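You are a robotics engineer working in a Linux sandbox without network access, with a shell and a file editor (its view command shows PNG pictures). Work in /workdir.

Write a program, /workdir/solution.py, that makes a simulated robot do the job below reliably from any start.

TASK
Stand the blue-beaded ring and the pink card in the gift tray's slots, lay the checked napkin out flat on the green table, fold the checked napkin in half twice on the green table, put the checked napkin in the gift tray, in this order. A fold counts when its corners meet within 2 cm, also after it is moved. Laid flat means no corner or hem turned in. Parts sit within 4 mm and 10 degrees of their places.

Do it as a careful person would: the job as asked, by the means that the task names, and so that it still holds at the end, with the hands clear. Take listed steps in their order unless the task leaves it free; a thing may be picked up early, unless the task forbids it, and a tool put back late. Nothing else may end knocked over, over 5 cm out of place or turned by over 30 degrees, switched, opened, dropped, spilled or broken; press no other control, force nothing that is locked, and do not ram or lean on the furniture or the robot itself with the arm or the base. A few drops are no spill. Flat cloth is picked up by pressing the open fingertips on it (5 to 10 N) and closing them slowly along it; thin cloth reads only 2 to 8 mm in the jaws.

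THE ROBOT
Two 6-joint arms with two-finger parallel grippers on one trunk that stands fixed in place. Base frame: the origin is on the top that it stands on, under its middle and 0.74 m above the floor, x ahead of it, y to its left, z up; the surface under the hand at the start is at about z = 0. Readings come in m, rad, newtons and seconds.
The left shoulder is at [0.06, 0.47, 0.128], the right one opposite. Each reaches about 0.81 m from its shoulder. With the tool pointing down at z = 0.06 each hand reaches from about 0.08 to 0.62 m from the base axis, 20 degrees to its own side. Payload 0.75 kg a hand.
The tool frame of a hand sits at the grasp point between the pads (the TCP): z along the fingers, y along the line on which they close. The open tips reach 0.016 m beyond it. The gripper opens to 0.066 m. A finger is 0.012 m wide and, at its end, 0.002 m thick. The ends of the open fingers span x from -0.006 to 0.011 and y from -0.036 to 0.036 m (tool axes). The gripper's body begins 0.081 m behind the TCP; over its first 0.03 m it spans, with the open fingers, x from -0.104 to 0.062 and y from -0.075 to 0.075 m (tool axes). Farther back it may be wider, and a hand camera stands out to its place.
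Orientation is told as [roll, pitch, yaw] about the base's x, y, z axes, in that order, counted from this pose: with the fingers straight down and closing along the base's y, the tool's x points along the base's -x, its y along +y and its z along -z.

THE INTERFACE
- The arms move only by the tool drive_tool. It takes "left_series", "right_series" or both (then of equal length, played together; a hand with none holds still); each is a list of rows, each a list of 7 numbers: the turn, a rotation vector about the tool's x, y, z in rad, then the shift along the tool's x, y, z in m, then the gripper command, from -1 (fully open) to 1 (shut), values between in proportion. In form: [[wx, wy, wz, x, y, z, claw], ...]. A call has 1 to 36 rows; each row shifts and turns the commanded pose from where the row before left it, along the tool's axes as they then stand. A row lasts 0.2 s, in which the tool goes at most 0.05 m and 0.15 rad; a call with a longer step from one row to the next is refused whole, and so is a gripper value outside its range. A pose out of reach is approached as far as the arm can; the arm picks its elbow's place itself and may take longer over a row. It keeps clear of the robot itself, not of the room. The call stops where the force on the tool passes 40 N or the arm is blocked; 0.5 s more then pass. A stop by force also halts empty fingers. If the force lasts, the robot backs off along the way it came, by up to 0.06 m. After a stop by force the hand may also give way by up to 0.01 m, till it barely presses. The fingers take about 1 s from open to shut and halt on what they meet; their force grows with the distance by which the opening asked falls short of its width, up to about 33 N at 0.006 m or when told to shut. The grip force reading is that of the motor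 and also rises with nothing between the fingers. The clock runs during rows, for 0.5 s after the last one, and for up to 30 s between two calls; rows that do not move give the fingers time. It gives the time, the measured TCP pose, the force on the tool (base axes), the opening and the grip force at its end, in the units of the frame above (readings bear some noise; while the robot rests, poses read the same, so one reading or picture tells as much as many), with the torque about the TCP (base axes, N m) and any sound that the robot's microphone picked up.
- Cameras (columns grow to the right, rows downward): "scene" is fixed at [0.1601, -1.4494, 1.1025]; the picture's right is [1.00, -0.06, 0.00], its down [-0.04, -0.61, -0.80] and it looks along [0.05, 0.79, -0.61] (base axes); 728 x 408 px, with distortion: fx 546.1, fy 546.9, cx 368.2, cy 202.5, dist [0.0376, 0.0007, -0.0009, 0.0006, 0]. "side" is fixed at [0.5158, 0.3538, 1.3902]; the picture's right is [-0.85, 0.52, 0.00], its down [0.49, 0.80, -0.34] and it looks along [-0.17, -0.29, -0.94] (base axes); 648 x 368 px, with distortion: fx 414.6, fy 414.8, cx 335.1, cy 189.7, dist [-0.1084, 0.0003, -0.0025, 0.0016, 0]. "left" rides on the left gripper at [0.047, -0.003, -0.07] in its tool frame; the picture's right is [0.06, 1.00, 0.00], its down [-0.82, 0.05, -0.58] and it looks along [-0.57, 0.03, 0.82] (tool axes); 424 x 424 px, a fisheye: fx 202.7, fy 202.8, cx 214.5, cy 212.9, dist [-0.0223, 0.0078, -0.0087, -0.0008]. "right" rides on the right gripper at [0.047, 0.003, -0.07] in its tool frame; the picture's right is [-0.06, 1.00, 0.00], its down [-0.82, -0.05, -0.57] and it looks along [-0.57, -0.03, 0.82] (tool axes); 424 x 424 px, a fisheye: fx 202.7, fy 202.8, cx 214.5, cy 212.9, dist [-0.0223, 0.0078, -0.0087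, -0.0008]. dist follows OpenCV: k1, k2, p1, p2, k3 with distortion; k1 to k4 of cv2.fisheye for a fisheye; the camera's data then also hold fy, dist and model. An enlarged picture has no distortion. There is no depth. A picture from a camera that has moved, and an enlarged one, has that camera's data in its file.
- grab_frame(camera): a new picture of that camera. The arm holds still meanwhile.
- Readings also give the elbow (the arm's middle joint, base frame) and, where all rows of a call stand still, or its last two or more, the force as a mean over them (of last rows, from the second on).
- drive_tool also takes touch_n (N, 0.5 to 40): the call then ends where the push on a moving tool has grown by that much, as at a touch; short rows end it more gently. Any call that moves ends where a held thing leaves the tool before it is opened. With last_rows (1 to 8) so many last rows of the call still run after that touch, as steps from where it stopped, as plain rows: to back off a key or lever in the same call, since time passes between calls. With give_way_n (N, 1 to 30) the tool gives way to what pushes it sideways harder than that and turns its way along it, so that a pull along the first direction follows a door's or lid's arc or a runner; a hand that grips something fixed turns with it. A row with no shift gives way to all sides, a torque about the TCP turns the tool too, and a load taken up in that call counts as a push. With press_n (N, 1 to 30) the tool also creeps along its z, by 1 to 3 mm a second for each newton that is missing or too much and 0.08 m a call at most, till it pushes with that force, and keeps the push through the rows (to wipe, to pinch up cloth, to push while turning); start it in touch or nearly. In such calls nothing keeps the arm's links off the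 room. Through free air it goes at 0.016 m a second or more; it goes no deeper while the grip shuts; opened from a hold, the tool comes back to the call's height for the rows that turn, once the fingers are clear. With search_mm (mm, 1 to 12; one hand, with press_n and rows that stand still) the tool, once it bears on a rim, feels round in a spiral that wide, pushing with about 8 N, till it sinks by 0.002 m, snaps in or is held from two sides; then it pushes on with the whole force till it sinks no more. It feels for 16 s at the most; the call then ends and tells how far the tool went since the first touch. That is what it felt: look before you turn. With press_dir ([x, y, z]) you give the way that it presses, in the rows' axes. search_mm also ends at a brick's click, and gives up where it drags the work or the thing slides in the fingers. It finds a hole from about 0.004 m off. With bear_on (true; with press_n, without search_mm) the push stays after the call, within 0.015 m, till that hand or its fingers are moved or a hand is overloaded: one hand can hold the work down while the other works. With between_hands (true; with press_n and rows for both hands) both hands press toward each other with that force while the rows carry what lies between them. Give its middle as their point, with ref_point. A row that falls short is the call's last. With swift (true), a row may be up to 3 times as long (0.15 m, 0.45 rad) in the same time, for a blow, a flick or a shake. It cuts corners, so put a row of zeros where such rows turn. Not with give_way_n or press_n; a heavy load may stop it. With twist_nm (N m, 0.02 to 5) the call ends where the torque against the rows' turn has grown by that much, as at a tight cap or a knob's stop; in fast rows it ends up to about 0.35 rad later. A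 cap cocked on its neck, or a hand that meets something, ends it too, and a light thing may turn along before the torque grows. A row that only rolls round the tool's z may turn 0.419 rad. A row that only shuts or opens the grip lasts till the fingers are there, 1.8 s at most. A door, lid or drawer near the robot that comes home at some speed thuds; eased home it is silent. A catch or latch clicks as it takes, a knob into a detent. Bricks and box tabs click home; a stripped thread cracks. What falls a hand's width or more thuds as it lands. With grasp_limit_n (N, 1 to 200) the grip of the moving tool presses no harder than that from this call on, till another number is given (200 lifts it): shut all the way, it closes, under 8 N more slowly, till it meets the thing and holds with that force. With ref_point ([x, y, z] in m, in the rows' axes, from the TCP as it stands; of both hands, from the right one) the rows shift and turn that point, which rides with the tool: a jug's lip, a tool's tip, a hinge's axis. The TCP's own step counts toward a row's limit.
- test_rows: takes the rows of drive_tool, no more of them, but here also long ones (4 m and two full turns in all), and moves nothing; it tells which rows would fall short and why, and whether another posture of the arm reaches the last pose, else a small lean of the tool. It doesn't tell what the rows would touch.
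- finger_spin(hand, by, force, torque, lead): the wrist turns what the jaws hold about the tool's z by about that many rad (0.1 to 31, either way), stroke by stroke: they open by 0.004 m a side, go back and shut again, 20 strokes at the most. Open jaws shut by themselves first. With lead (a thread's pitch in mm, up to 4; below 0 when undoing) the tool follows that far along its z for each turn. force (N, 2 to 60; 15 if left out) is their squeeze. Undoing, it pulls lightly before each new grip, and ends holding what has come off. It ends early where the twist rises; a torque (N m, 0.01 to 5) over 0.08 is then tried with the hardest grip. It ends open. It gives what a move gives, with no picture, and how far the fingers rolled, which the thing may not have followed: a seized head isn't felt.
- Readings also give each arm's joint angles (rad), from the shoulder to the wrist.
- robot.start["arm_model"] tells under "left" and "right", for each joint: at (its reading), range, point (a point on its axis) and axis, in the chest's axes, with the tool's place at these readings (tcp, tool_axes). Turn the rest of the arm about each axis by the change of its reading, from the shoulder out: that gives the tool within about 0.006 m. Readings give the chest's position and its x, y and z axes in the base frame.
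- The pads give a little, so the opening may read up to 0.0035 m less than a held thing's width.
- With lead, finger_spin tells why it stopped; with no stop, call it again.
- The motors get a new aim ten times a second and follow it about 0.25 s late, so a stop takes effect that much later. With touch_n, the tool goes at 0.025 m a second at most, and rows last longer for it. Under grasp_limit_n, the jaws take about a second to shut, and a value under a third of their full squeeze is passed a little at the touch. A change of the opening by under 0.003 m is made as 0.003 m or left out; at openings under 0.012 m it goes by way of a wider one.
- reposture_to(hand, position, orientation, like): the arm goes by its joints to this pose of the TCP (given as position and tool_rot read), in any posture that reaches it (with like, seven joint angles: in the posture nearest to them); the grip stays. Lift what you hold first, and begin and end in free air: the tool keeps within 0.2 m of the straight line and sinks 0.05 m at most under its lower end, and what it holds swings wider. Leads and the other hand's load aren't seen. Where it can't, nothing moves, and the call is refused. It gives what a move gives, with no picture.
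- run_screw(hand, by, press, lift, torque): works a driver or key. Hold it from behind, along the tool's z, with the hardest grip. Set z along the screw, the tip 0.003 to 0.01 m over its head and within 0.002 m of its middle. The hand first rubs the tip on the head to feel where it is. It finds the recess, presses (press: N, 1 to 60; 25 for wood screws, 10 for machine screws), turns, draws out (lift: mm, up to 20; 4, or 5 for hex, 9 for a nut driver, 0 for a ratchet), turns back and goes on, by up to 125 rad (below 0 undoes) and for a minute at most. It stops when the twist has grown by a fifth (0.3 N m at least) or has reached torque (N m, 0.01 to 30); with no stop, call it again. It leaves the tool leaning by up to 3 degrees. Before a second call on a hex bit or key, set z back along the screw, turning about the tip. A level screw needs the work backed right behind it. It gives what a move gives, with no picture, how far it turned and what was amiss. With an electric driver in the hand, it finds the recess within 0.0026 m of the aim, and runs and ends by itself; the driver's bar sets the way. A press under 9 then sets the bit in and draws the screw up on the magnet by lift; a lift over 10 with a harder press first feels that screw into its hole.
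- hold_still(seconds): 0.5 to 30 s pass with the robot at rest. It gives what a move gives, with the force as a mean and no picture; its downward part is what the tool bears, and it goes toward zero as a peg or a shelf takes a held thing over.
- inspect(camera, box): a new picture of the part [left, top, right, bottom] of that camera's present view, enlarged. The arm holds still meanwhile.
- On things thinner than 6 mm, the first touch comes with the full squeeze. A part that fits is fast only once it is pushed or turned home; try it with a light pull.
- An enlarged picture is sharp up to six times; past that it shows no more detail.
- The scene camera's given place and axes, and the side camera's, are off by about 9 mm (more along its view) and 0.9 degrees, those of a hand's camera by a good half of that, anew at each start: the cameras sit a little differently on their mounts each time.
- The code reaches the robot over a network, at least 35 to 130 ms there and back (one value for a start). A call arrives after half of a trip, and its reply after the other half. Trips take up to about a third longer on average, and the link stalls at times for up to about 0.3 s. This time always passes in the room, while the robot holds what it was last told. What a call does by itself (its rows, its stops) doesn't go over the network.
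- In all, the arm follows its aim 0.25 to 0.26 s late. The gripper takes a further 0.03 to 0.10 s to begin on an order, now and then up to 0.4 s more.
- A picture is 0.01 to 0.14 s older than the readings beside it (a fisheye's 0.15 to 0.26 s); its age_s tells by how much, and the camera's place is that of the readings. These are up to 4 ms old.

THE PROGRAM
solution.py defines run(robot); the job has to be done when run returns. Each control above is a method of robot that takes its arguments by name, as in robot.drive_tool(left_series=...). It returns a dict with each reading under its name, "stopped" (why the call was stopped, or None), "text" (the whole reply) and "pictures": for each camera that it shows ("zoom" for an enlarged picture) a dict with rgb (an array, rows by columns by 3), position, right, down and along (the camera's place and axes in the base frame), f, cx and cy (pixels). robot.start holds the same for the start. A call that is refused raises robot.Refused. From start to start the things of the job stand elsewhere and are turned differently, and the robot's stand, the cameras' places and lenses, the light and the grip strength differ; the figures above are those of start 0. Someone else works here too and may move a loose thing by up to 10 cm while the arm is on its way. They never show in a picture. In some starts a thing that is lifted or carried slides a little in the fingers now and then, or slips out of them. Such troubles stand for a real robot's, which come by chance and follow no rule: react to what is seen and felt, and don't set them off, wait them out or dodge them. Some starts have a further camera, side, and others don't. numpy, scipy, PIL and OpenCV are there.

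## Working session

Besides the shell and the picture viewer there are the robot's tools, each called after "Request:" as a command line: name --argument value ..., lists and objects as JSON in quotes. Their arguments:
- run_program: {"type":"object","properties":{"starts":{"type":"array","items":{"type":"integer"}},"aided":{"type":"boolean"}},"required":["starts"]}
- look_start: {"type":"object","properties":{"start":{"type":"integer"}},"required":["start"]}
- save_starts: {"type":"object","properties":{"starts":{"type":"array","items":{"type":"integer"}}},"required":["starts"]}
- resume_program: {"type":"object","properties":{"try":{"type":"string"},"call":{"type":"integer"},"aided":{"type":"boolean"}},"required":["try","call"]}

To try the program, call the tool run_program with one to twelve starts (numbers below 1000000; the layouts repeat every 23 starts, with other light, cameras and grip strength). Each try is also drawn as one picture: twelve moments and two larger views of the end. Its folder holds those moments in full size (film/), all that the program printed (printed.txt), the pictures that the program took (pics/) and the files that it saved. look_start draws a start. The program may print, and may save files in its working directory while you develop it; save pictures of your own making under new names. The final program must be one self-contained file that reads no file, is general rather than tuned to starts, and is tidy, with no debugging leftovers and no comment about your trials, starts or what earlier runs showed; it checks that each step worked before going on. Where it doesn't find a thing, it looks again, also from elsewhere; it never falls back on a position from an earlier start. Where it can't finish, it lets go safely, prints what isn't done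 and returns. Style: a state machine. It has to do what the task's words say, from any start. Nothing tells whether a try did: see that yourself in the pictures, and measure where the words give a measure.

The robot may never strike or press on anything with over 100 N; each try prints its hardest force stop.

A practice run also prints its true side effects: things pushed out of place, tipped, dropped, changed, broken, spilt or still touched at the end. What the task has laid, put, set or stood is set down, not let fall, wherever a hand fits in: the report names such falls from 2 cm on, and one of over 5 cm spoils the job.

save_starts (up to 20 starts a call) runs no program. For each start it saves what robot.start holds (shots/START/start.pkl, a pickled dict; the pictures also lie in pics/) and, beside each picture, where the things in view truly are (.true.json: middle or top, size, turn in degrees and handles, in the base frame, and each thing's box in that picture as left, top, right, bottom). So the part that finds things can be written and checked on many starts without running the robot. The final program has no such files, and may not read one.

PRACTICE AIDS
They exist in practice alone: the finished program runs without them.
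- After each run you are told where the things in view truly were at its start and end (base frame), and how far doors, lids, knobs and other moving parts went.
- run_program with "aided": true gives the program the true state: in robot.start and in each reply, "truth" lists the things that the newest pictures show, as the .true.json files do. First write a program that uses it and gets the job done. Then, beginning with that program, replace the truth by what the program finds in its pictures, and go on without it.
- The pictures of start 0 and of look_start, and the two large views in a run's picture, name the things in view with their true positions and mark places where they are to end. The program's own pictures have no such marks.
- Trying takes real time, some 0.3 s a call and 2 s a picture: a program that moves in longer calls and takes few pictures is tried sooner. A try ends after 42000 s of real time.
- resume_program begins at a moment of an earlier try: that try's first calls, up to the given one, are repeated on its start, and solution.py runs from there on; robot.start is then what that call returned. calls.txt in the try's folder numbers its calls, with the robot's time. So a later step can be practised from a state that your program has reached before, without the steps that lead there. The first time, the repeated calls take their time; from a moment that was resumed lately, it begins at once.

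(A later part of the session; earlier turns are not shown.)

```bash
cd /workdir; ls; wc -l src/*.py; ls runs | tail -8; cp -r src bak/src_098; cat solution.py | head -50
```

```text
bak
dev
mont.py
pics
runs
shots
show_truth.py
solution.py
src
start0
   137 src/a_head.py
   207 src/b_arm.py
   127 src/c_picture.py
   166 src/d_calib.py
   265 src/e_body.py
   245 src/f_map.py
   308 src/f_things.py
   705 src/g_cloth.py
   525 src/h_parts.py
   363 src/i_job.py
  3048 total
095_start83
095_start84
095_start94
095_start95
095_start98
096_start83
097_start83
098_start83
import sys; sys.path.insert(0,'/workdir/dev')
from ear import *
def go(robot):
    d,job,st=go_on(robot,'/workdir/runs/095_start83/c132.pkl'); b=job.body; HOOK[0]=lambda *a:None
    if type(robot).__name__=='Fake': robot.body=b; sys.stdout=sys.__stdout__; import ear; ear.see_napkin=lambda b,p:job.top
    for i in range(2):
        E=ears_of(job.top); cut,F,n=max(E,key=lambda e:e[0]); k=true_corner(d,F)
        if cut<0.009: break
        try_pinned(d,b,F,n,k,0.011,0.036,[(0,0.035,0.6),(-0.01,0.025,0.6),(-0.025,0.014,0.4),(-0.035,TOUCH+0.001,0)],'C%d'%i,reach=cut+0.015)
        view(d,job,'C%d'%i)
run=guarded(go)
```

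```bash
cd /workdir; cat src/i_job.py
```

```text
from h_parts import *

# ---------------------------------------------------------------------------- the job

BENCH_SIDE = np.array([0.19, 0.26, 0.0])        # round here the things are looked for first

# A state may be entered so often, a search in vain counting thrice. After a trouble in it, the job goes on in
# its fallback state.
State = namedtuple("State", "visits fallback")
STATES = {"survey": State(3, "survey"),
          "ring": State(14, "ring"),
          "card": State(10, "card"),
          "check_card": State(5, "check_card"),
          "stand_back": State(5, "stand_back"),
          "clear_table": State(4, "clear_table"),
          "inspect_napkin": State(130, "inspect_napkin"),
          "flatten": State(45, "inspect_napkin"),
          "mend_napkin": State(60, "inspect_napkin"),
          "first_fold": State(10, "inspect_napkin"),
          "place_napkin": State(30, "inspect_napkin"),
          "to_edge": State(16, "inspect_napkin"),
          "second_fold": State(20, "inspect_napkin"),
          "stow_napkin": State(6, "inspect_napkin"),
          "block_back": State(5, "block_back")}
STEPS = ["stand the ring in its slot", "stand the card in its slot", "lay the napkin out flat",
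         "fold the napkin twice", "put the napkin in the tray"]


class Job:
    """The job as a state machine. Each state is a method that does a step and returns the next state."""

    def __init__(self, robot):
        self.body = Body(robot)
        self.room, self.left, self.right = self.body.room, self.body.left, self.body.right
        self.visits = Counter()
        self.done = 0               # of the STEPS
        self.unsure = set()         # things to look for anew before they are handled
        self.tray = None            # its x, y and yaw
        self.napkin = BENCH         # where it was last seen or laid
        self.top = None             # its last view
        self.corners = None         # of its outline, when that is neat
        self.folds = 0              # begun since it last lay flat
        self.facing = X             # the way that its open edge faces, or else its last fold
        self.used = []              # places of the last pinches
        self.flaws = []             # of the napkin, when it lies nearly open
        self.mended = []            # the flaws that were worked on since the last lay

    def run(self, state="survey"):
        while state and self.visits[state] < STATES[state].visits:
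            self.visits[state] += 1
            LOG('state', state)
            try:
                state = getattr(self, state)()
            except (Trouble, self.body.robot.Refused) as trouble:
                print(f"{state}: {trouble}")
                LOG('trouble', trouble)
                self.visits[state] += 2 * isinstance(trouble, Unseen)
                self.recover(trouble)
                state = STATES[state].fallback
        self.finish()

    # ------------------------------------------------------------------------ states

    def survey(self):
        """Calibrate the arms and their cameras on the table and the tray, and find the things."""
        body, room = self.body, self.room
        for arm in body.arms:
            body.synchronise(arm)
        pictures = survey(body, 0.02 * (self.visits["survey"] - 1))
        tray = guess_tray(pictures)
        if tray is None:
            raise Trouble("the tray is not in view")
        table, tray, miss = calibrate(body.arms, pictures, tray)
        LOG('calibrated', table, tray, miss)
        if miss > 0.6:
            raise Trouble("the pictures don't agree")
        room.table = table
        self.note_tray(tray)
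        body.greens = {arm: np.median([p.green for p in pictures if p.arm is arm], axis=0) for arm in body.arms}
        pictures = [picture for picture in pictures if picture.arm is self.left]
        for name in ("ring", "full stand", "block"):
            frame = spot(room, name, pictures, BENCH_SIDE, 0.5)
            if frame is None:
                find(body, name, BENCH_SIDE)
            else:
                note_place(room, name, frame)
        room.boxes.pop("napkin", None)
        heap = TopView(pictures, room, 0.02)
        centre, size, degrees = cv2.minAreaRect(heap.outline[:, :2].astype(np.float32))
        self.napkin = heap.middle
        room.boxes["napkin"] = Box(at_height(centre, 0), np.radians(degrees), size, 0.08)
        return "ring"

    def ring(self):
        """One move of the ring: onto its foot, to the right hand, or into its slot."""
        body, slot = self.body, self.slot("ring")
        frame, places = self.locate("ring"), hand_over_places(self.room, "ring")
        if has_fallen(frame):
            arms = sorted(body.arms, key=lambda arm: norm(frame.p - arm.shoulder))
            if not any(bring(body, arm, "fallen ring", places) for arm in arms):
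                raise Trouble("the fallen ring is out of reach")
            return "ring"
        slot = None if self.is_far(frame) else slot_in(body, self.right, "ring", slot)
        if slot is None:
            if not any(bring(body, self.left, name, places) for name in ("ring", "cornered ring")):
                raise Trouble("the ring is out of reach")
            return "ring"
        seen = measure(body, self.right, "ring", shifted(slot, SLOT_FLOOR * Z), LOOSE)
        if seen is None:
            raise Trouble("the ring is not in its slot")
        note_place(self.room, "ring", seen)
        if not is_seated(seen, slot):
            return "ring"
        self.done = 1
        return "card"

    def card(self):
        """One move of the card: in its stand to the right hand, or from there into its slot."""
        body, slot = self.body, self.slot("card")
        far = self.right.cargo is None and self.is_far(self.locate("card"))
        if not far and slot_in(body, self.right, "card", slot):
            return "check_card"
        if not bring(body, self.left, "full stand", hand_over_places(self.room, "stand")):
            nudge_stand(body, self.left)
        return "card"

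    def check_card(self):
        slot = self.slot("card")
        seen = card_in_slot(self.body, self.right, slot)
        if seen is None:
            raise Unseen("the card is not in its slot")
        if not is_seated(seen, slot):
            retake_card(self.body, self.right, seen)
            return "card"
        self.done = 2
        return "stand_back"

    def stand_back(self):
        return "clear_table" if self.put_back("stand") else "stand_back"

    def clear_table(self):
        """Move the ring's block aside if the napkin would sweep over it."""
        self.unsure.add("block")
        frame = self.locate("block")
        if box_distance(WORK, rectangle(frame.p, bearing(frame.R[:, 0]), BLOCK.size, 0.0)).min() < 0.005:
            if not any(bring(self.body, arm, "block", places_aside(self.room, frame)) for arm in self.body.arms):
                raise Trouble("the block is out of reach")
            return "clear_table"
        del self.room.boxes["napkin"]
        return "inspect_napkin"

    def inspect_napkin(self):
        """See how the napkin lies, and go on from there."""
        top = self.top = see_napkin(self.body, self.napkin)
        self.napkin, quad = top.middle, top.quad()
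        folds = folds_of(quad)
        LOG('napkin', top, folds)
        if self.folds == 2 and lies_in(top, self.room.boxes["bed"]):
            self.done = 5
            return "block_back"
        self.flaws = top.flaws()
        LOG('flaws', self.flaws)
        if self.flaws:
            folds = None if self.flaws[0].size > 0.005 else 0
        if folds is None or folds > self.folds or box_distance(WORK, top.middle) > 0.03 * folds:
            self.done = 2
            return "mend_napkin" if self.flaws and folds is None and len(self.mended) < 9 else "flatten"
        self.done, self.corners = 3 + folds // 2, quad.corners
        if folds == 0:
            return "first_fold"
        near, far = top.across(self.facing)
        self.facing, (centre, facing) = unit(near - far), self.station()
        if norm((near + far)[:2] / 2 - centre[:2]) > 0.045 or norm(self.facing - facing) > 0.25:
            return "place_napkin"
        return "to_edge" if folds == 1 else "stow_napkin"

    def flatten(self):
        """Spread the napkin by the likeliest hem; if it lies in a heap or shows none, trail it out by a corner."""
        body, top, used = self.body, self.top, self.used
        self.folds, self.mended = 0, []
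        hems = [hem._replace(merit=hem.merit - 0.3 * sum(staleness(grip.p, used) for grip in hem.grips))
                for hem in (top.hems() if self.visits["flatten"] > 1 else [])]
        for hem in sorted(hems, key=lambda hem: -hem.merit)[:10]:
            lay = hem.merit > 0.45 and plan_spread(body, hem, top.middle)
            if lay:
                LOG('hem', hem)
                self.used = used[-4:] + [grip.p for grip in hem.grips]
                spread(body, lay, hem)
                self.used, self.napkin = [arm.pose.p for arm in body.arms], BENCH
                return "inspect_napkin"
        poses, path = plan_trail(body, top, used)
        LOG('trail', poses)
        self.used = used[-4:] + [pose.p for pose in poses.values()]
        pinch(body, poses)
        self.napkin = BENCH
        body.follow(path, step=0.033, free=False, skip=["bed"])
        release(body, list(poses))
        self.used = []
        return "inspect_napkin"

    def mend_napkin(self):
        """Work on the worst flaw that the hands can get at. Where one kind of cure has failed, the other is tried."""
        for flaw in self.flaws:
            tried = [old.tucked for old in self.mended if norm(old.p - flaw.p) < 0.05]
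            if tried[-1:] == [flaw.tucked] and flaw.size > 0.008:
                flaw = flaw._replace(tucked=not flaw.tucked)
            plan = flaw.size > 0.0035 and len(tried) < 4 and plan_mend(self.body, self.top, flaw)
            if plan:
                LOG('flaw', flaw, plan)
                self.mended.append(flaw)
                mend(self.body, flaw, *plan)
                return "inspect_napkin"
        return "flatten"

    def first_fold(self):
        self.folds = 0
        fold_first(self.body, self.corners)
        self.folds, self.facing, self.napkin = 1, X, BENCH
        return "inspect_napkin"

    def place_napkin(self):
        """Slide the folded napkin round to where it is handy for its next step."""
        centre, facing = self.station()
        turn = wrap(bearing(facing) - bearing(self.facing))
        self.slide_napkin([(centre, turn / np.ceil(abs(turn) / 1.65))])
        return "inspect_napkin"

    def to_edge(self):
        """Slide the halved napkin on, till one end hangs over the table's near edge."""
        *passes, last = [(centre, wrap(angle - np.pi / 2 - bearing(self.facing))) for centre, angle in lane(self.room)]
        self.slide_napkin([stop for stop in passes if stop[0][0] < self.corners[:, 0].mean() - 0.06] + [last])
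        return "second_fold"

    def second_fold(self):
        top = TopView(overview(self.body, self.napkin + 0.07 * X), self.room, 0.004)
        LOG('napkin', top, 'edge')
        corners = half_at_edge(top, self.napkin, np.cross(Z, self.facing))
        if corners is None:
            return "inspect_napkin"
        self.corners, self.facing = corners, unit(corners[0] - corners[3])
        if abs(overhang(self.room, corners)[1] - OVERHANG) > 0.009:
            return "to_edge"
        fold_second(self.body, corners)
        self.folds, self.facing = 2, np.cross(self.facing, Z)
        self.napkin = corners.mean(0) - SIDE / 4 * self.facing
        return "inspect_napkin"

    def stow_napkin(self):
        self.note_tray(find_tray(self.body, self.tray))
        bed = self.room.boxes["bed"]
        stow(self.body, self.corners, self.facing, bed)
        self.napkin = bed.centre
        return "inspect_napkin"

    def block_back(self):
        return None if self.put_back("block") else "block_back"

    # ------------------------------------------------------------------------ helpers of the states

    def note_tray(self, tray):
        self.tray = tray
        self.room.boxes.update({name: in_tray(tray, box) for name, box in TRAY_PARTS.items()})

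    def slot(self, name):
        if "tray" in self.unsure:
            self.note_tray(find_tray(self.body, self.tray))
            self.unsure.remove("tray")
        return frame_of(in_tray(self.tray, SLOTTED[name]))

    def locate(self, name):
        """A thing's frame; after a trouble it is looked for anew."""
        place = ITEMS[name].place
        if place in self.unsure:
            find(self.body, name, self.room.frames[place].p)
            self.unsure.remove(place)
        return self.room.frames[place]

    def is_far(self, frame):
        """Whether a thing is better brought nearer than taken by the right hand where it stands."""
        return norm((frame.p - self.right.shoulder)[:2]) > 0.6

    def is_home(self, name):
        home = self.room.homes.get(name)
        off = home and compose(inverse(home), self.room.frames[name])
        return home is None or (norm(off.p) < 0.043 and off.R[0, 0] > 0.94)

    def put_back(self, name):
        """Stand a block where it was first grasped, or as near as a hand gets; tells whether it is seen there."""
        if not self.is_home(name):
            self.locate(name)
            goals = places_near(self.room.homes[name])
            arm = next((arm for arm in self.body.arms if bring(self.body, arm, name, goals)), None)
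            seen = arm and measure(self.body, arm, name, self.room.frames[name])
            if not seen:
                raise Trouble(f"the {name} is not back in its place")
            note_place(self.room, name, seen)
        return self.is_home(name)

    def station(self):
        """Where the folded napkin is to lie for its next step, and the way that it is to face."""
        bed = self.room.boxes["bed"]
        toward = heading(bed.yaw - np.pi / 2)
        centre, angle = lane(self.room)[0]
        return (centre, heading(angle - np.pi / 2)) if self.folds == 1 else (bed.centre - 0.36 * toward, toward)

    def slide_napkin(self, stops):
        """Slide the folded napkin through places of its middle, each with a turn; a half takes both hands."""
        middle, along = self.corners.mean(0), np.cross(Z, self.facing)
        if self.folds == 1:
            along *= np.sign(along @ (Y + X))
            grips = {arm: Grip(middle + 0.105 * arm.side * along, bearing(along)) for arm in self.body.arms}
        else:
            grips = {self.right: Grip(middle, bearing(along))}
        slide(self.body, grips, stops, TOUCH + 0.003 * self.folds)
        self.napkin, self.facing = stops[-1][0], rot(stops[-1][1] * Z) @ self.facing

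    def attempt(self, action, *arguments):
        """Do something that may fail without further harm; tells whether it worked."""
        try:
            action(*arguments)
            return True
        except (Trouble, self.body.robot.Refused) as trouble:
            LOG('trouble', trouble)
            print(f"while letting go: {trouble}")
            return False

    def recover(self, trouble, keep_card=True):
        """Set down what the hands hold, and raise them. A card is kept, as it can't be picked off the table."""
        body = self.body
        self.unsure |= {"ring", "stand", "block"} | ({"tray"} if "slot" in str(trouble) else set())
        for arm in body.arms:
            if not isinstance(trouble, (Stopped, NoWay)):
                arm.push = np.zeros(3)
            if arm.cargo and (isinstance(trouble, Lost) or arm.gap < arm.cargo.grasp.width - 0.006):
                name, arm.cargo, frame = arm.cargo.name, None, compose(arm.pose, arm.cargo.held)
                if name != "card":
                    note_place(self.room, name, level(frame, 0.0))
            if arm.cargo and not (keep_card and arm.cargo.name == "card"):
                self.attempt(carry, body, arm, hand_over_places(self.room, arm.cargo.name))
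                self.attempt(put_down, body, arm)
        holders = [arm for arm in body.arms if holds_cloth(arm)]
        for arm in body.arms:
            if arm.cargo is None and arm not in holders and arm.pose.p[2] < 0.1:
                self.attempt(body.grip, {arm: max(arm.width, DEEP_BITE)})
                self.attempt(withdraw, body, [arm])
        if holders:
            self.napkin = at_height(holders[0].pose.p, 0)
            self.attempt(lower_cloth, body, holders)
            self.attempt(release, body, holders)

    def finish(self):
        """Let go, put back what was moved aside, clear the hands and tell what is not done."""
        if self.done < len(STEPS):
            self.recover(Trouble("giving up"), keep_card=False)
            for name in ("stand", "block") if self.done > 1 else ():
                self.attempt(self.put_back, name)
        self.attempt(self.body.travel, {arm: arm.parked for arm in self.body.arms})
        left = STEPS[self.done:] + [f"put the {name} back" for name in ("stand", "block") if not self.is_home(name)]
        print("Not done: " + "; ".join(left) + "." if left else "All done.")


def run(robot):
    Job(robot).run()
```

```bash
cd /workdir; sed -n 1,380p src/g_cloth.py
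```

```text
from f_map import *

# ---------------------------------------------------------------------------- handling the napkin

HOVER = 0.08
TOUCH = 0.005               # height of fingertips that just touch the cloth
DEEP_BITE = 0.048           # the jaws' opening for a pinch through all layers
FOLD_BITE = 0.054           # and for one in which a finger pushes an edge up against the other one
BENCH = np.array([0.34, 0.0, 0.0])                      # where both hands work with ease
WORK = Box(np.array([0.38, 0.01, 0.0]), 0.0, (0.52, 0.42), 1.0)     # what the napkin sweeps over
SCOOP = 0.95                # lean of the fingers when one of them slips under an edge
CLASP_PLACE, CLASP_DEPTH = 0.074, 0.024     # of the clasp for the second fold, from the open edge and from the hem
OVERHANG = 0.023                            # of the hem there, beyond the table's edge
# The way of that fold, on which the flap hangs about plumb: how far the hand is from where the hem lay, how far
# toward the open edge and how high, and the lean of its fingers.
PAGE_WAY = [(0.045, 0.0, 0.038, 1.05), (0.082, 0.0, 0.072, 0.7), (0.128, 0.002, 0.115, 0.3), (0.172, 0.004, 0.132, 0.0),
            (0.22, 0.006, 0.09, -0.1), (0.26, 0.007, 0.05, -0.3), (0.291, 0.007, 0.025, -0.6), (0.306, 0.007, 0.014, -0.75)]
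# The last of a neat lay: how far the hands are ahead of their end, inside it and above it. Hanging corners
# are drawn outward as they touch down; a fold's layers are drawn straight.
SPREAD_LANDING = [(-0.012, 0.0, 0.036), (0.01, 0.0, 0.026), (-0.004, 0.017, 0.006), (-0.008, 0.023, 0.0), (0.0, 0.0, 0.0)]
FOLD_LANDING = [(-0.015, 0.0, 0.022), (0.004, 0.0, 0.01), (0.0, 0.0, 0.0)]
# How a pinched tuck is lifted, and drawn inward till it trails: how far the hand has come, how high, and its lean.
UNTUCKING = [(0.0, 0.035, 0.6), (0.01, 0.025, 0.6), (0.025, 0.014, 0.4), (0.035, TOUCH + 0.001, 0.0)]
V = {}  # dev

# The left hand's poses at its pinch and raised, the way out from the spine, the right hand's way in and its joint angles.
Clasp = namedtuple("Clasp", "pin raised outward entry q")

# For the flat, the halved and the quartered napkin: the ranges of its long and its short sides, how far its outline
# may stray from them, and how far it may stay from their corners.
OUTLINES = [([(0.33, 0.36), (0.33, 0.36)], 0.007, 0.008),
            ([(0.33, 0.354), (0.16, 0.18)], 0.0055, 0.014),
            ([(0.16, 0.184), (0.155, 0.184)], 0.005, 0.015)]


def overview(body, centre):
    """Look at the table round a point, with each hand that gets near enough."""
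    postures, lookers = {arm: arm.parked for arm in body.arms}, []
    for arm in body.arms:
        poses, costs = [], []
        for out, aside, z in itertools.product((0, 0.05, 0.1, 0.17, 0.25, 0.35), (0.14, 0.2), (0.3, 0.34)):
            near = at_height(centre, z) + arm.side * aside * Y
            tip = near + out * unit(at_height(arm.shoulder - near, 0))
            aim = at_height(centre, 0) + arm.side * 0.05 * Y - tip
            poses.append(Pose(tip, attitude(bearing(tip - arm.shoulder), np.arctan2(norm(aim[:2]), z), bearing(aim))))
            costs.append(2 * norm(aim[:2]))
        for choice in body.ranked(arm, poses, costs):
            if body.clearance({**postures, arm: choice.q}) > 0.02:
                postures[arm] = choice.q
                lookers.append(arm)
                break
    body.travel(postures, widths=dict.fromkeys(body.arms, OPEN))
    return [body.look(arm) for arm in lookers]


def see_napkin(body, near):
    """The napkin from above. It is looked for round a point first, and then all over the table."""
    for place in (near, BENCH, BENCH + 0.33 * Y, BENCH - 0.33 * Y, BENCH - 0.25 * X):
        try:
            top = TopView(overview(body, place), body.room)
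        except Unseen:
            continue
        if norm(top.middle - place) < 0.12 and top.hidden < 0.02:
            return top
        return TopView(overview(body, top.middle), body.room)
    raise Trouble("the napkin is nowhere to be seen")


def level_choices(body, arm, tip, yaws, costs):
    """Poses at a point that have both fingertips level, easiest first."""
    out = tip - arm.shoulder
    ways = [(Pose(tip, attitude(yaw, lean)), cost) for yaw, cost in zip(yaws, costs)
            for lean in np.arange(-0.75, 0.76, 0.15) if lean * np.cos(yaw - bearing(out)) > -0.2 or norm(out[:2]) < 0.45]
    return body.ranked(arm, *zip(*ways), skip=["bed"])


def pinch_choices(body, arm, grip, askew=(0, 0.25, -0.25)):
    turns = np.tile(askew, 2)
    with arm.supposing(DEEP_BITE):
        return level_choices(body, arm, at_height(grip.p, TOUCH),
                             grip.across + np.repeat([0.5, -0.5], len(askew)) * np.pi + turns, 1.5 * np.abs(turns))


def compatible(body, choices):
    """A choice for each of one or two hands, such that the arms keep apart; with their cost, easiest first."""
    balls = {arm: [arm.balls(choice.q) for choice in choices[arm]] for arm in choices}
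    sets = []
    for picks in itertools.product(*(zip(choices[arm], balls[arm]) for arm in choices)):
        chosen, hulls = zip(*picks)
        gap = gap_between(*hulls) - 0.012 if len(hulls) > 1 else 1.0
        if gap > 0:
            sets.append((sum(choice.cost for choice in chosen) + np.exp(-gap / 0.02), dict(zip(choices, chosen))))
    return sorted(sets, key=lambda option: option[0])


def hovering(arm, pose, height=HOVER):
    above = shifted(pose, height * Z)
    return above if arm.solve(above) is not None else arm.upright(above.p, yaw_of(pose.R))


def holds_cloth(arm):
    return arm.cargo is None and arm.width < 0.001 and arm.gap > 0.0007


def approach(body, poses, bite):
    """Take the hands to above these poses, any other hand out of the way."""
    postures = {arm: arm.solve(hovering(arm, poses[arm])) if arm in poses else arm.parked for arm in body.arms}
    body.travel(postures, widths=dict.fromkeys(poses, bite))


def press(body, poses, force):
    """Lower the open fingertips onto the cloth at these poses."""
    body.move({arm: shifted(pose, 0.01 * Z) for arm, pose in poses.items()}, step=0.025, rest=1, skip=["bed"])
    body.move(poses, step=0.008, rest=1, free=False, skip=["bed"])
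    body.bear_down(list(poses), force)
    LOG('press', poses)


def lift(body, arms, by=0.018):
    """Raise the shut jaws a little, and make sure that they hold the cloth."""
    for arm in arms:
        arm.push = np.zeros(3)
    body.move({arm: hovering(arm, arm.aim, by) for arm in arms}, step=0.004, free=False, skip=["bed", "arms"])
    LOG('lifted', arms)
    if not all(map(holds_cloth, arms)):
        raise Trouble("a pinch came up empty")


def before_nip(poses, bite, ways):
    return {arm: shifted(pose, bite / 2 * ways[arm]) for arm, pose in poses.items()} if ways else poses


def check_nip(body, choices, bite, ways):
    """Make sure that the hands have a way down to a pinch, and through it."""
    starts = before_nip({arm: choice.pose for arm, choice in choices.items()}, bite, ways)
    with ExitStack() as stack:
        for arm in choices:
            stack.enter_context(arm.supposing(bite))
        body.plan({arm: [shifted(start, -0.004 * Z), shifted(start, 0.01 * Z), hovering(arm, start)] for arm, start in starts.items()},
                  {arm: choice.q for arm, choice in choices.items()}, 0.025, ["bed"] + ["arms"] * (len(choices) == 1))


def nip(body, poses, bite, ways=None):
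    """Pinch the cloth at these poses; with ways, only the finger that lies toward its hand's way moves."""
    starts = before_nip(poses, bite, ways)
    approach(body, starts, bite)
    press(body, starts, 4)
    if ways:
        work_jaws(body, ways, 0.0)
    else:
        body.grip(dict.fromkeys(poses, 0.0), pace=0.006)
    LOG('shut', poses)


def pinch(body, poses, bite=BITE, ways=None):
    nip(body, poses, bite, ways)
    lift(body, list(poses))


def work_jaws(body, ways, width):
    """Open or shut the jaws, slowly; of each hand only the finger that lies toward its way moves."""
    count = max(1, int(max(abs(width - arm.width) for arm in ways) / 0.007))
    widths = {arm: np.linspace(arm.width, width, count + 1)[1:] for arm in ways}
    paths = {arm: [shifted(arm.aim, way * (w - arm.width) / 2) for w in widths[arm]] for arm, way in ways.items()}
    plans = body.plan(paths, {arm: arm.goal for arm in ways}, skip=["bed"])
    body.play({arm: list(zip(plans[arm], widths[arm])) for arm in ways}, free=False)


def withdraw(body, arms, width=None):
    """Raise the hands off the cloth: straight up, or else back along their fingers or toward their shoulders."""
    for arm in arms:
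        arm.push = np.zeros(3)
    for clear in (hovering, lambda arm, pose: backed(pose, HOVER),
                  lambda arm, pose: shifted(pose, HOVER * Z + 0.04 * unit(arm.shoulder - pose.p)),
                  lambda arm, pose: arm.upright(pose.p + HOVER * Z, yaw_of(pose.R), 0.4)):
        try:
            return body.follow({arm: [shifted(arm.aim, 0.015 * Z), clear(arm, shifted(arm.aim, 0.005 * Z))] for arm in arms},
                               step=0.025, skip=["bed"], widths=width and dict.fromkeys(arms, width))
        except NoWay:
            continue
    raise NoWay("the hands can't be raised")


def release(body, arms):
    body.grip(dict.fromkeys(arms, DEEP_BITE), pace=0.008)
    withdraw(body, arms)


def lean_of(pose):
    """The lean that attitude() takes to give a pose with level fingertips."""
    return np.arctan2(pose.R[:, 2] @ heading(yaw_of(pose.R)), -pose.R[2, 2])


def slide(body, grips, stops, height):
    """Press the open fingertips on the cloth and slide it along the table.

    A stop is a place for the middle between the hands, and the turn that they have made round it by then."""
    middle = np.mean([grip.p for grip in grips.values()], axis=0)
    marks = np.array([np.r_[place[:2], turn] for place, turn in [(middle, 0.0), *stops]])
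    shares = np.linspace(0, len(stops), 6 * len(stops) + 1)

    def tip(arm, mark):
        return at_height(at_height(mark, 0) + rot(mark[2] * Z) @ (grips[arm].p - middle), height)

    for _, firsts in compatible(body, {arm: pinch_choices(body, arm, grip)[:12] for arm, grip in grips.items()})[:24]:
        yaws, picks = {arm: yaw_of(first.pose.R) for arm, first in firsts.items()}, [firsts]
        for mark in marks[1:]:
            options = {arm: level_choices(body, arm, tip(arm, mark), [yaws[arm] + mark[2]], [0.0]) for arm in grips}
            picks += [choices for _, choices in compatible(body, options)[:1]]
        if len(picks) < len(marks):
            continue
        paths = {}
        for arm in grips:
            way = np.c_[marks, [lean_of(pick[arm].pose) for pick in picks]]
            way = np.array([np.interp(shares, range(len(way)), column) for column in way.T]).T
            paths[arm] = [Pose(tip(arm, mark), attitude(yaws[arm] + mark[2], mark[3])) for mark in way]
        try:
            body.plan(paths, {arm: first.q for arm, first in firsts.items()}, skip=["arms"] * (len(grips) == 1))
        except NoWay:
            continue
        starts = {arm: path[0] for arm, path in paths.items()}
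        approach(body, starts, DEEP_BITE if len(grips) > 1 else OPEN)
        press(body, starts, 4)
        body.follow({arm: [shifted(pose, (arm.aim.p[2] - height) * Z) for pose in path[1:]] for arm, path in paths.items()},
                    step=0.012, free=False)
        LOG('slid')
        return withdraw(body, list(grips))
    raise NoWay("the hands can't slide the napkin there")


def lower_cloth(body, arms):
    """Bring hands that hold the cloth down to the table: straight down, or else toward the bench."""
    for other in set(body.arms) - set(arms):
        body.travel({other: other.parked})
    offset = at_height(BENCH - np.mean([arm.pose.p for arm in arms], axis=0), 0)
    for share in (0.0, 0.5, 1.0):
        try:
            return body.move({arm: arm.upright(at_height(arm.pose.p + share * offset, 0.015), yaw_of(arm.pose.R), 0.3)
                              for arm in arms}, step=0.025, free=False, skip=["bed"])
        except NoWay:
            continue


def carried(ways, least=0.0, spacing=0.08):
    """Upright poses along equally long lists of points and yaws, one list for each arm."""
    paths = {arm: [] for arm in ways}
    for k in range(len(next(iter(ways.values()))) - 1):
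        count = int(max(norm(way[k + 1][0] - way[k][0]) for way in ways.values()) / spacing) + 1
        for arm, way in ways.items():
            (a, u), (b, v) = way[k:k + 2]
            paths[arm] += [arm.upright(a + (b - a) * t, u + (v - u) * t, least) for t in np.arange(1, count + 1) / count]
    return paths


def staleness(point, used):
    """How near a point is to places where pinches led nowhere."""
    return sum(np.exp(-(norm((point - other)[:2]) / 0.035) ** 2) for other in used)


def trail_lines(body, arm):
    """Where the far corner of a trailed napkin may come to lie, and the way it is trailed; best first."""
    x, y, angle = np.array(list(itertools.product(np.arange(0.2, 0.56, 0.03), np.arange(-0.12, 0.13, 0.03),
                                                  np.arange(0, 2 * np.pi, 0.15)))).T
    tails, alongs = np.c_[x, y, 0 * x], np.c_[np.cos(angle), np.sin(angle), 0 * x]
    covered = (tails[:, None] + np.array([0, 0.13, 0.13, 0.28, 0.28, 0.45])[:, None] * alongs[:, None]
               + np.array([0, 0.11, -0.11, 0.07, -0.07, 0])[:, None] * np.cross(Z, alongs)[:, None])
    cost = (20 * np.maximum(0.035 - body.room.distance(covered).min(1), 0)
            + 8 * np.maximum(norm((covered[:, -1] - arm.shoulder)[:, :2]) - 0.58, 0)
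            + 8 * np.maximum(norm((tails - arm.shoulder)[:, :2]) - 0.55, 0)
            + 8 * np.maximum(0.15 - covered[..., 0].min(1), 0) + 4 * norm(tails + 0.08 * alongs - [0.31, 0, 0]))
    return [(tails[i], alongs[i]) for i in np.argsort(cost)[:3]]


def plan_trail(body, top, used):
    """A pinch, and a path that lifts the napkin by it and trails it out across the table."""
    lines = {arm: trail_lines(body, arm) for arm in body.arms}
    for corner in sorted(top.corners(), key=lambda corner: 0.15 * staleness(corner.p - 0.04 * corner.outward, used)
                         - norm(corner.p - top.middle) - 0.1 * corner.true):
        grips = (Grip(corner.p - bite * corner.outward, bearing(corner.outward) + turn)
                 for bite in np.arange(0.03, 0.09, 0.004) for turn in (np.pi / 2, 0))
        grip = next(filter(top.has_room, grips), None)
        for arm in sorted(body.arms, key=lambda arm: norm(corner.p - arm.shoulder) - 0.2 * arm.side) if grip else ():
            for choice, (tail, along) in itertools.product(pinch_choices(body, arm, grip)[:6], lines[arm]):
                yaw = yaw_of(choice.pose.R)
                last = yaw + wrap(bearing(along) - bearing(corner.outward))
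                over = at_height((grip.p + top.middle) / 2, 0.2)
                way = [(at_height(grip.p, 0.03), yaw), (over, yaw), (at_height(top.middle, 0.47), (3 * yaw + last) / 4),
                       (at_height(tail - 0.03 * along, 0.49), last), (at_height(tail + 0.03 * along, 0.4), last),
                       (at_height(tail + 0.4 * along, 0.03), last), (at_height(tail + 0.43 * along, TOUCH + 0.003), last)]
                path = carried({arm: way})
                try:
                    body.plan(path, {arm: choice.q}, 0.08, skip=["arms", "bed"])
                    return {arm: choice.pose}, path
                except NoWay:
                    continue
    raise Trouble("no corner of the napkin is within reach")


def last_of(plans):
    return {arm: plan[-1] for arm, plan in plans.items()}


class Lay:
    """Lifts the napkin by two points and lays it down behind the hands, which come down by a run toward the point edge.

    So much cloth as hang is below them, and is dragged from its first touch on. A neat lay has a landing, and ends
    with the fingertips level."""

    def __init__(self, body, choices, middle, turn, edge, hang, run, landing, lengthwise=False):
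        self.body, self.edge, self.ahead, self.landing = body, edge, unit(run), landing
        self.poses = {arm: choice.pose for arm, choice in choices.items()}
        self.ways = lengthwise and outward(self.poses)
        check_nip(body, choices, DEEP_BITE, self.ways)
        left, right = (self.poses[arm].p for arm in body.arms)
        self.span, angle, start = norm(left - right), bearing(left - right), (left + right) / 2
        self.yaws = {arm: yaw_of(pose.R) - angle for arm, pose in self.poses.items()}
        self.square, high = angle + turn, 1.25 * hang + 0.025
        aloft = at_height(edge - 0.5 * run, high)
        self.up = [(start + 0.02 * Z, angle), (at_height((start + middle) / 2, 0.5 * hang), angle),
                   (at_height((middle + aloft) / 2, high - 0.05), angle + turn / 2), (aloft, self.square)]
        self.down = self.up[-1:] + [(at_height(edge - share * run, z), self.square) for share, z in (
            (0.88, high), (0.96, high - 0.01), (0.99, high - 0.025), (1.0, hang + 0.035), (0.985, hang + 0.029),
            (0.95, hang + 0.023), (0.89, hang + 0.013), (0.65, 0.9 * hang), (0.42, 0.68 * hang), (0.2, 0.025 + 0.27 * hang))]
        plans = body.plan(self.abreast(self.up, self.span), {arm: choice.q for arm, choice in choices.items()}, 0.033)
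        self.descent(self.span, last_of(plans))

    def abreast(self, stops, span):
        """Paths of both hands, a span apart, through a list of their middle and the bearing from right to left."""
        return carried({arm: [(middle + arm.side * span / 2 * heading(angle), self.yaws[arm] + angle)
                              for middle, angle in stops] for arm in self.body.arms}, np.interp(span, (0.16, 0.28), (0.55, 0.0)))

    def descent(self, span, starts):
        """Joint angles that lay the cloth down, and leave room for a stroke ahead."""
        body = self.body
        if not self.landing:
            return body.plan(self.abreast(self.down + [(self.edge + 0.018 * Z, self.square)], span), starts, 0.028)
        ends = {arm: level_choices(body, arm, self.edge + (TOUCH + 0.001) * Z + arm.side * span / 2 * heading(self.square),
                                   [self.yaws[arm] + self.square], [0.0]) for arm in body.arms}
        for _, choices in compatible(body, ends)[:4]:
            lasts = {arm: [shifted(choice.pose, by * self.ahead - inside * arm.side * heading(self.square) + z * Z)
                           for by, inside, z in self.landing] for arm, choice in choices.items()}
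            try:
                plans = body.plan({arm: path + lasts[arm][:1] for arm, path in self.abreast(self.down, span).items()}, starts, 0.028)
                lands = body.plan({arm: path[1:] for arm, path in lasts.items()}, last_of(plans), 0.01)
                body.plan({arm: [shifted(path[-1], 0.04 * self.ahead)] for arm, path in lasts.items()}, last_of(lands))
                return {arm: plans[arm] + lands[arm] for arm in plans}
            except NoWay:
                continue
        raise NoWay("the hands can't lay the napkin down there")

    def apart(self):
        return norm(self.body.left.pose.p - self.body.right.pose.p)

    def draw_taut(self, slack):
        """Part the hands by so much, or till the cloth holds them back; returns the span to keep."""
        for span in np.arange(self.span + 0.014, self.span + slack, 0.014):
            self.body.follow(self.abreast(self.up[-1:] * 2, span), step=0.004, free=False)
            if span - self.apart() > 0.008:
                return self.apart()
        return self.span + slack

    def run(self, slack=0.002):
        body = self.body
        body.follow(self.abreast(self.up, self.span), step=0.033, rest=1)
        taut = self.draw_taut(slack)
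        LOG('taut', self.span, taut, self)
        for span in (taut, (taut + self.span) / 2, self.span):
            try:
                body.run(self.descent(span, {arm: arm.goal for arm in body.arms}), rest=1, free=False)
                LOG('laid')
                return
            except NoWay:
                continue
        raise NoWay("the hands can't lay the napkin down there")


def first_lay(options):
    """The cheapest of several lays, given by cost and arguments, that the arms can carry out; or None."""
    for _, arguments in sorted(options, key=lambda option: option[0])[:20]:
        try:
```

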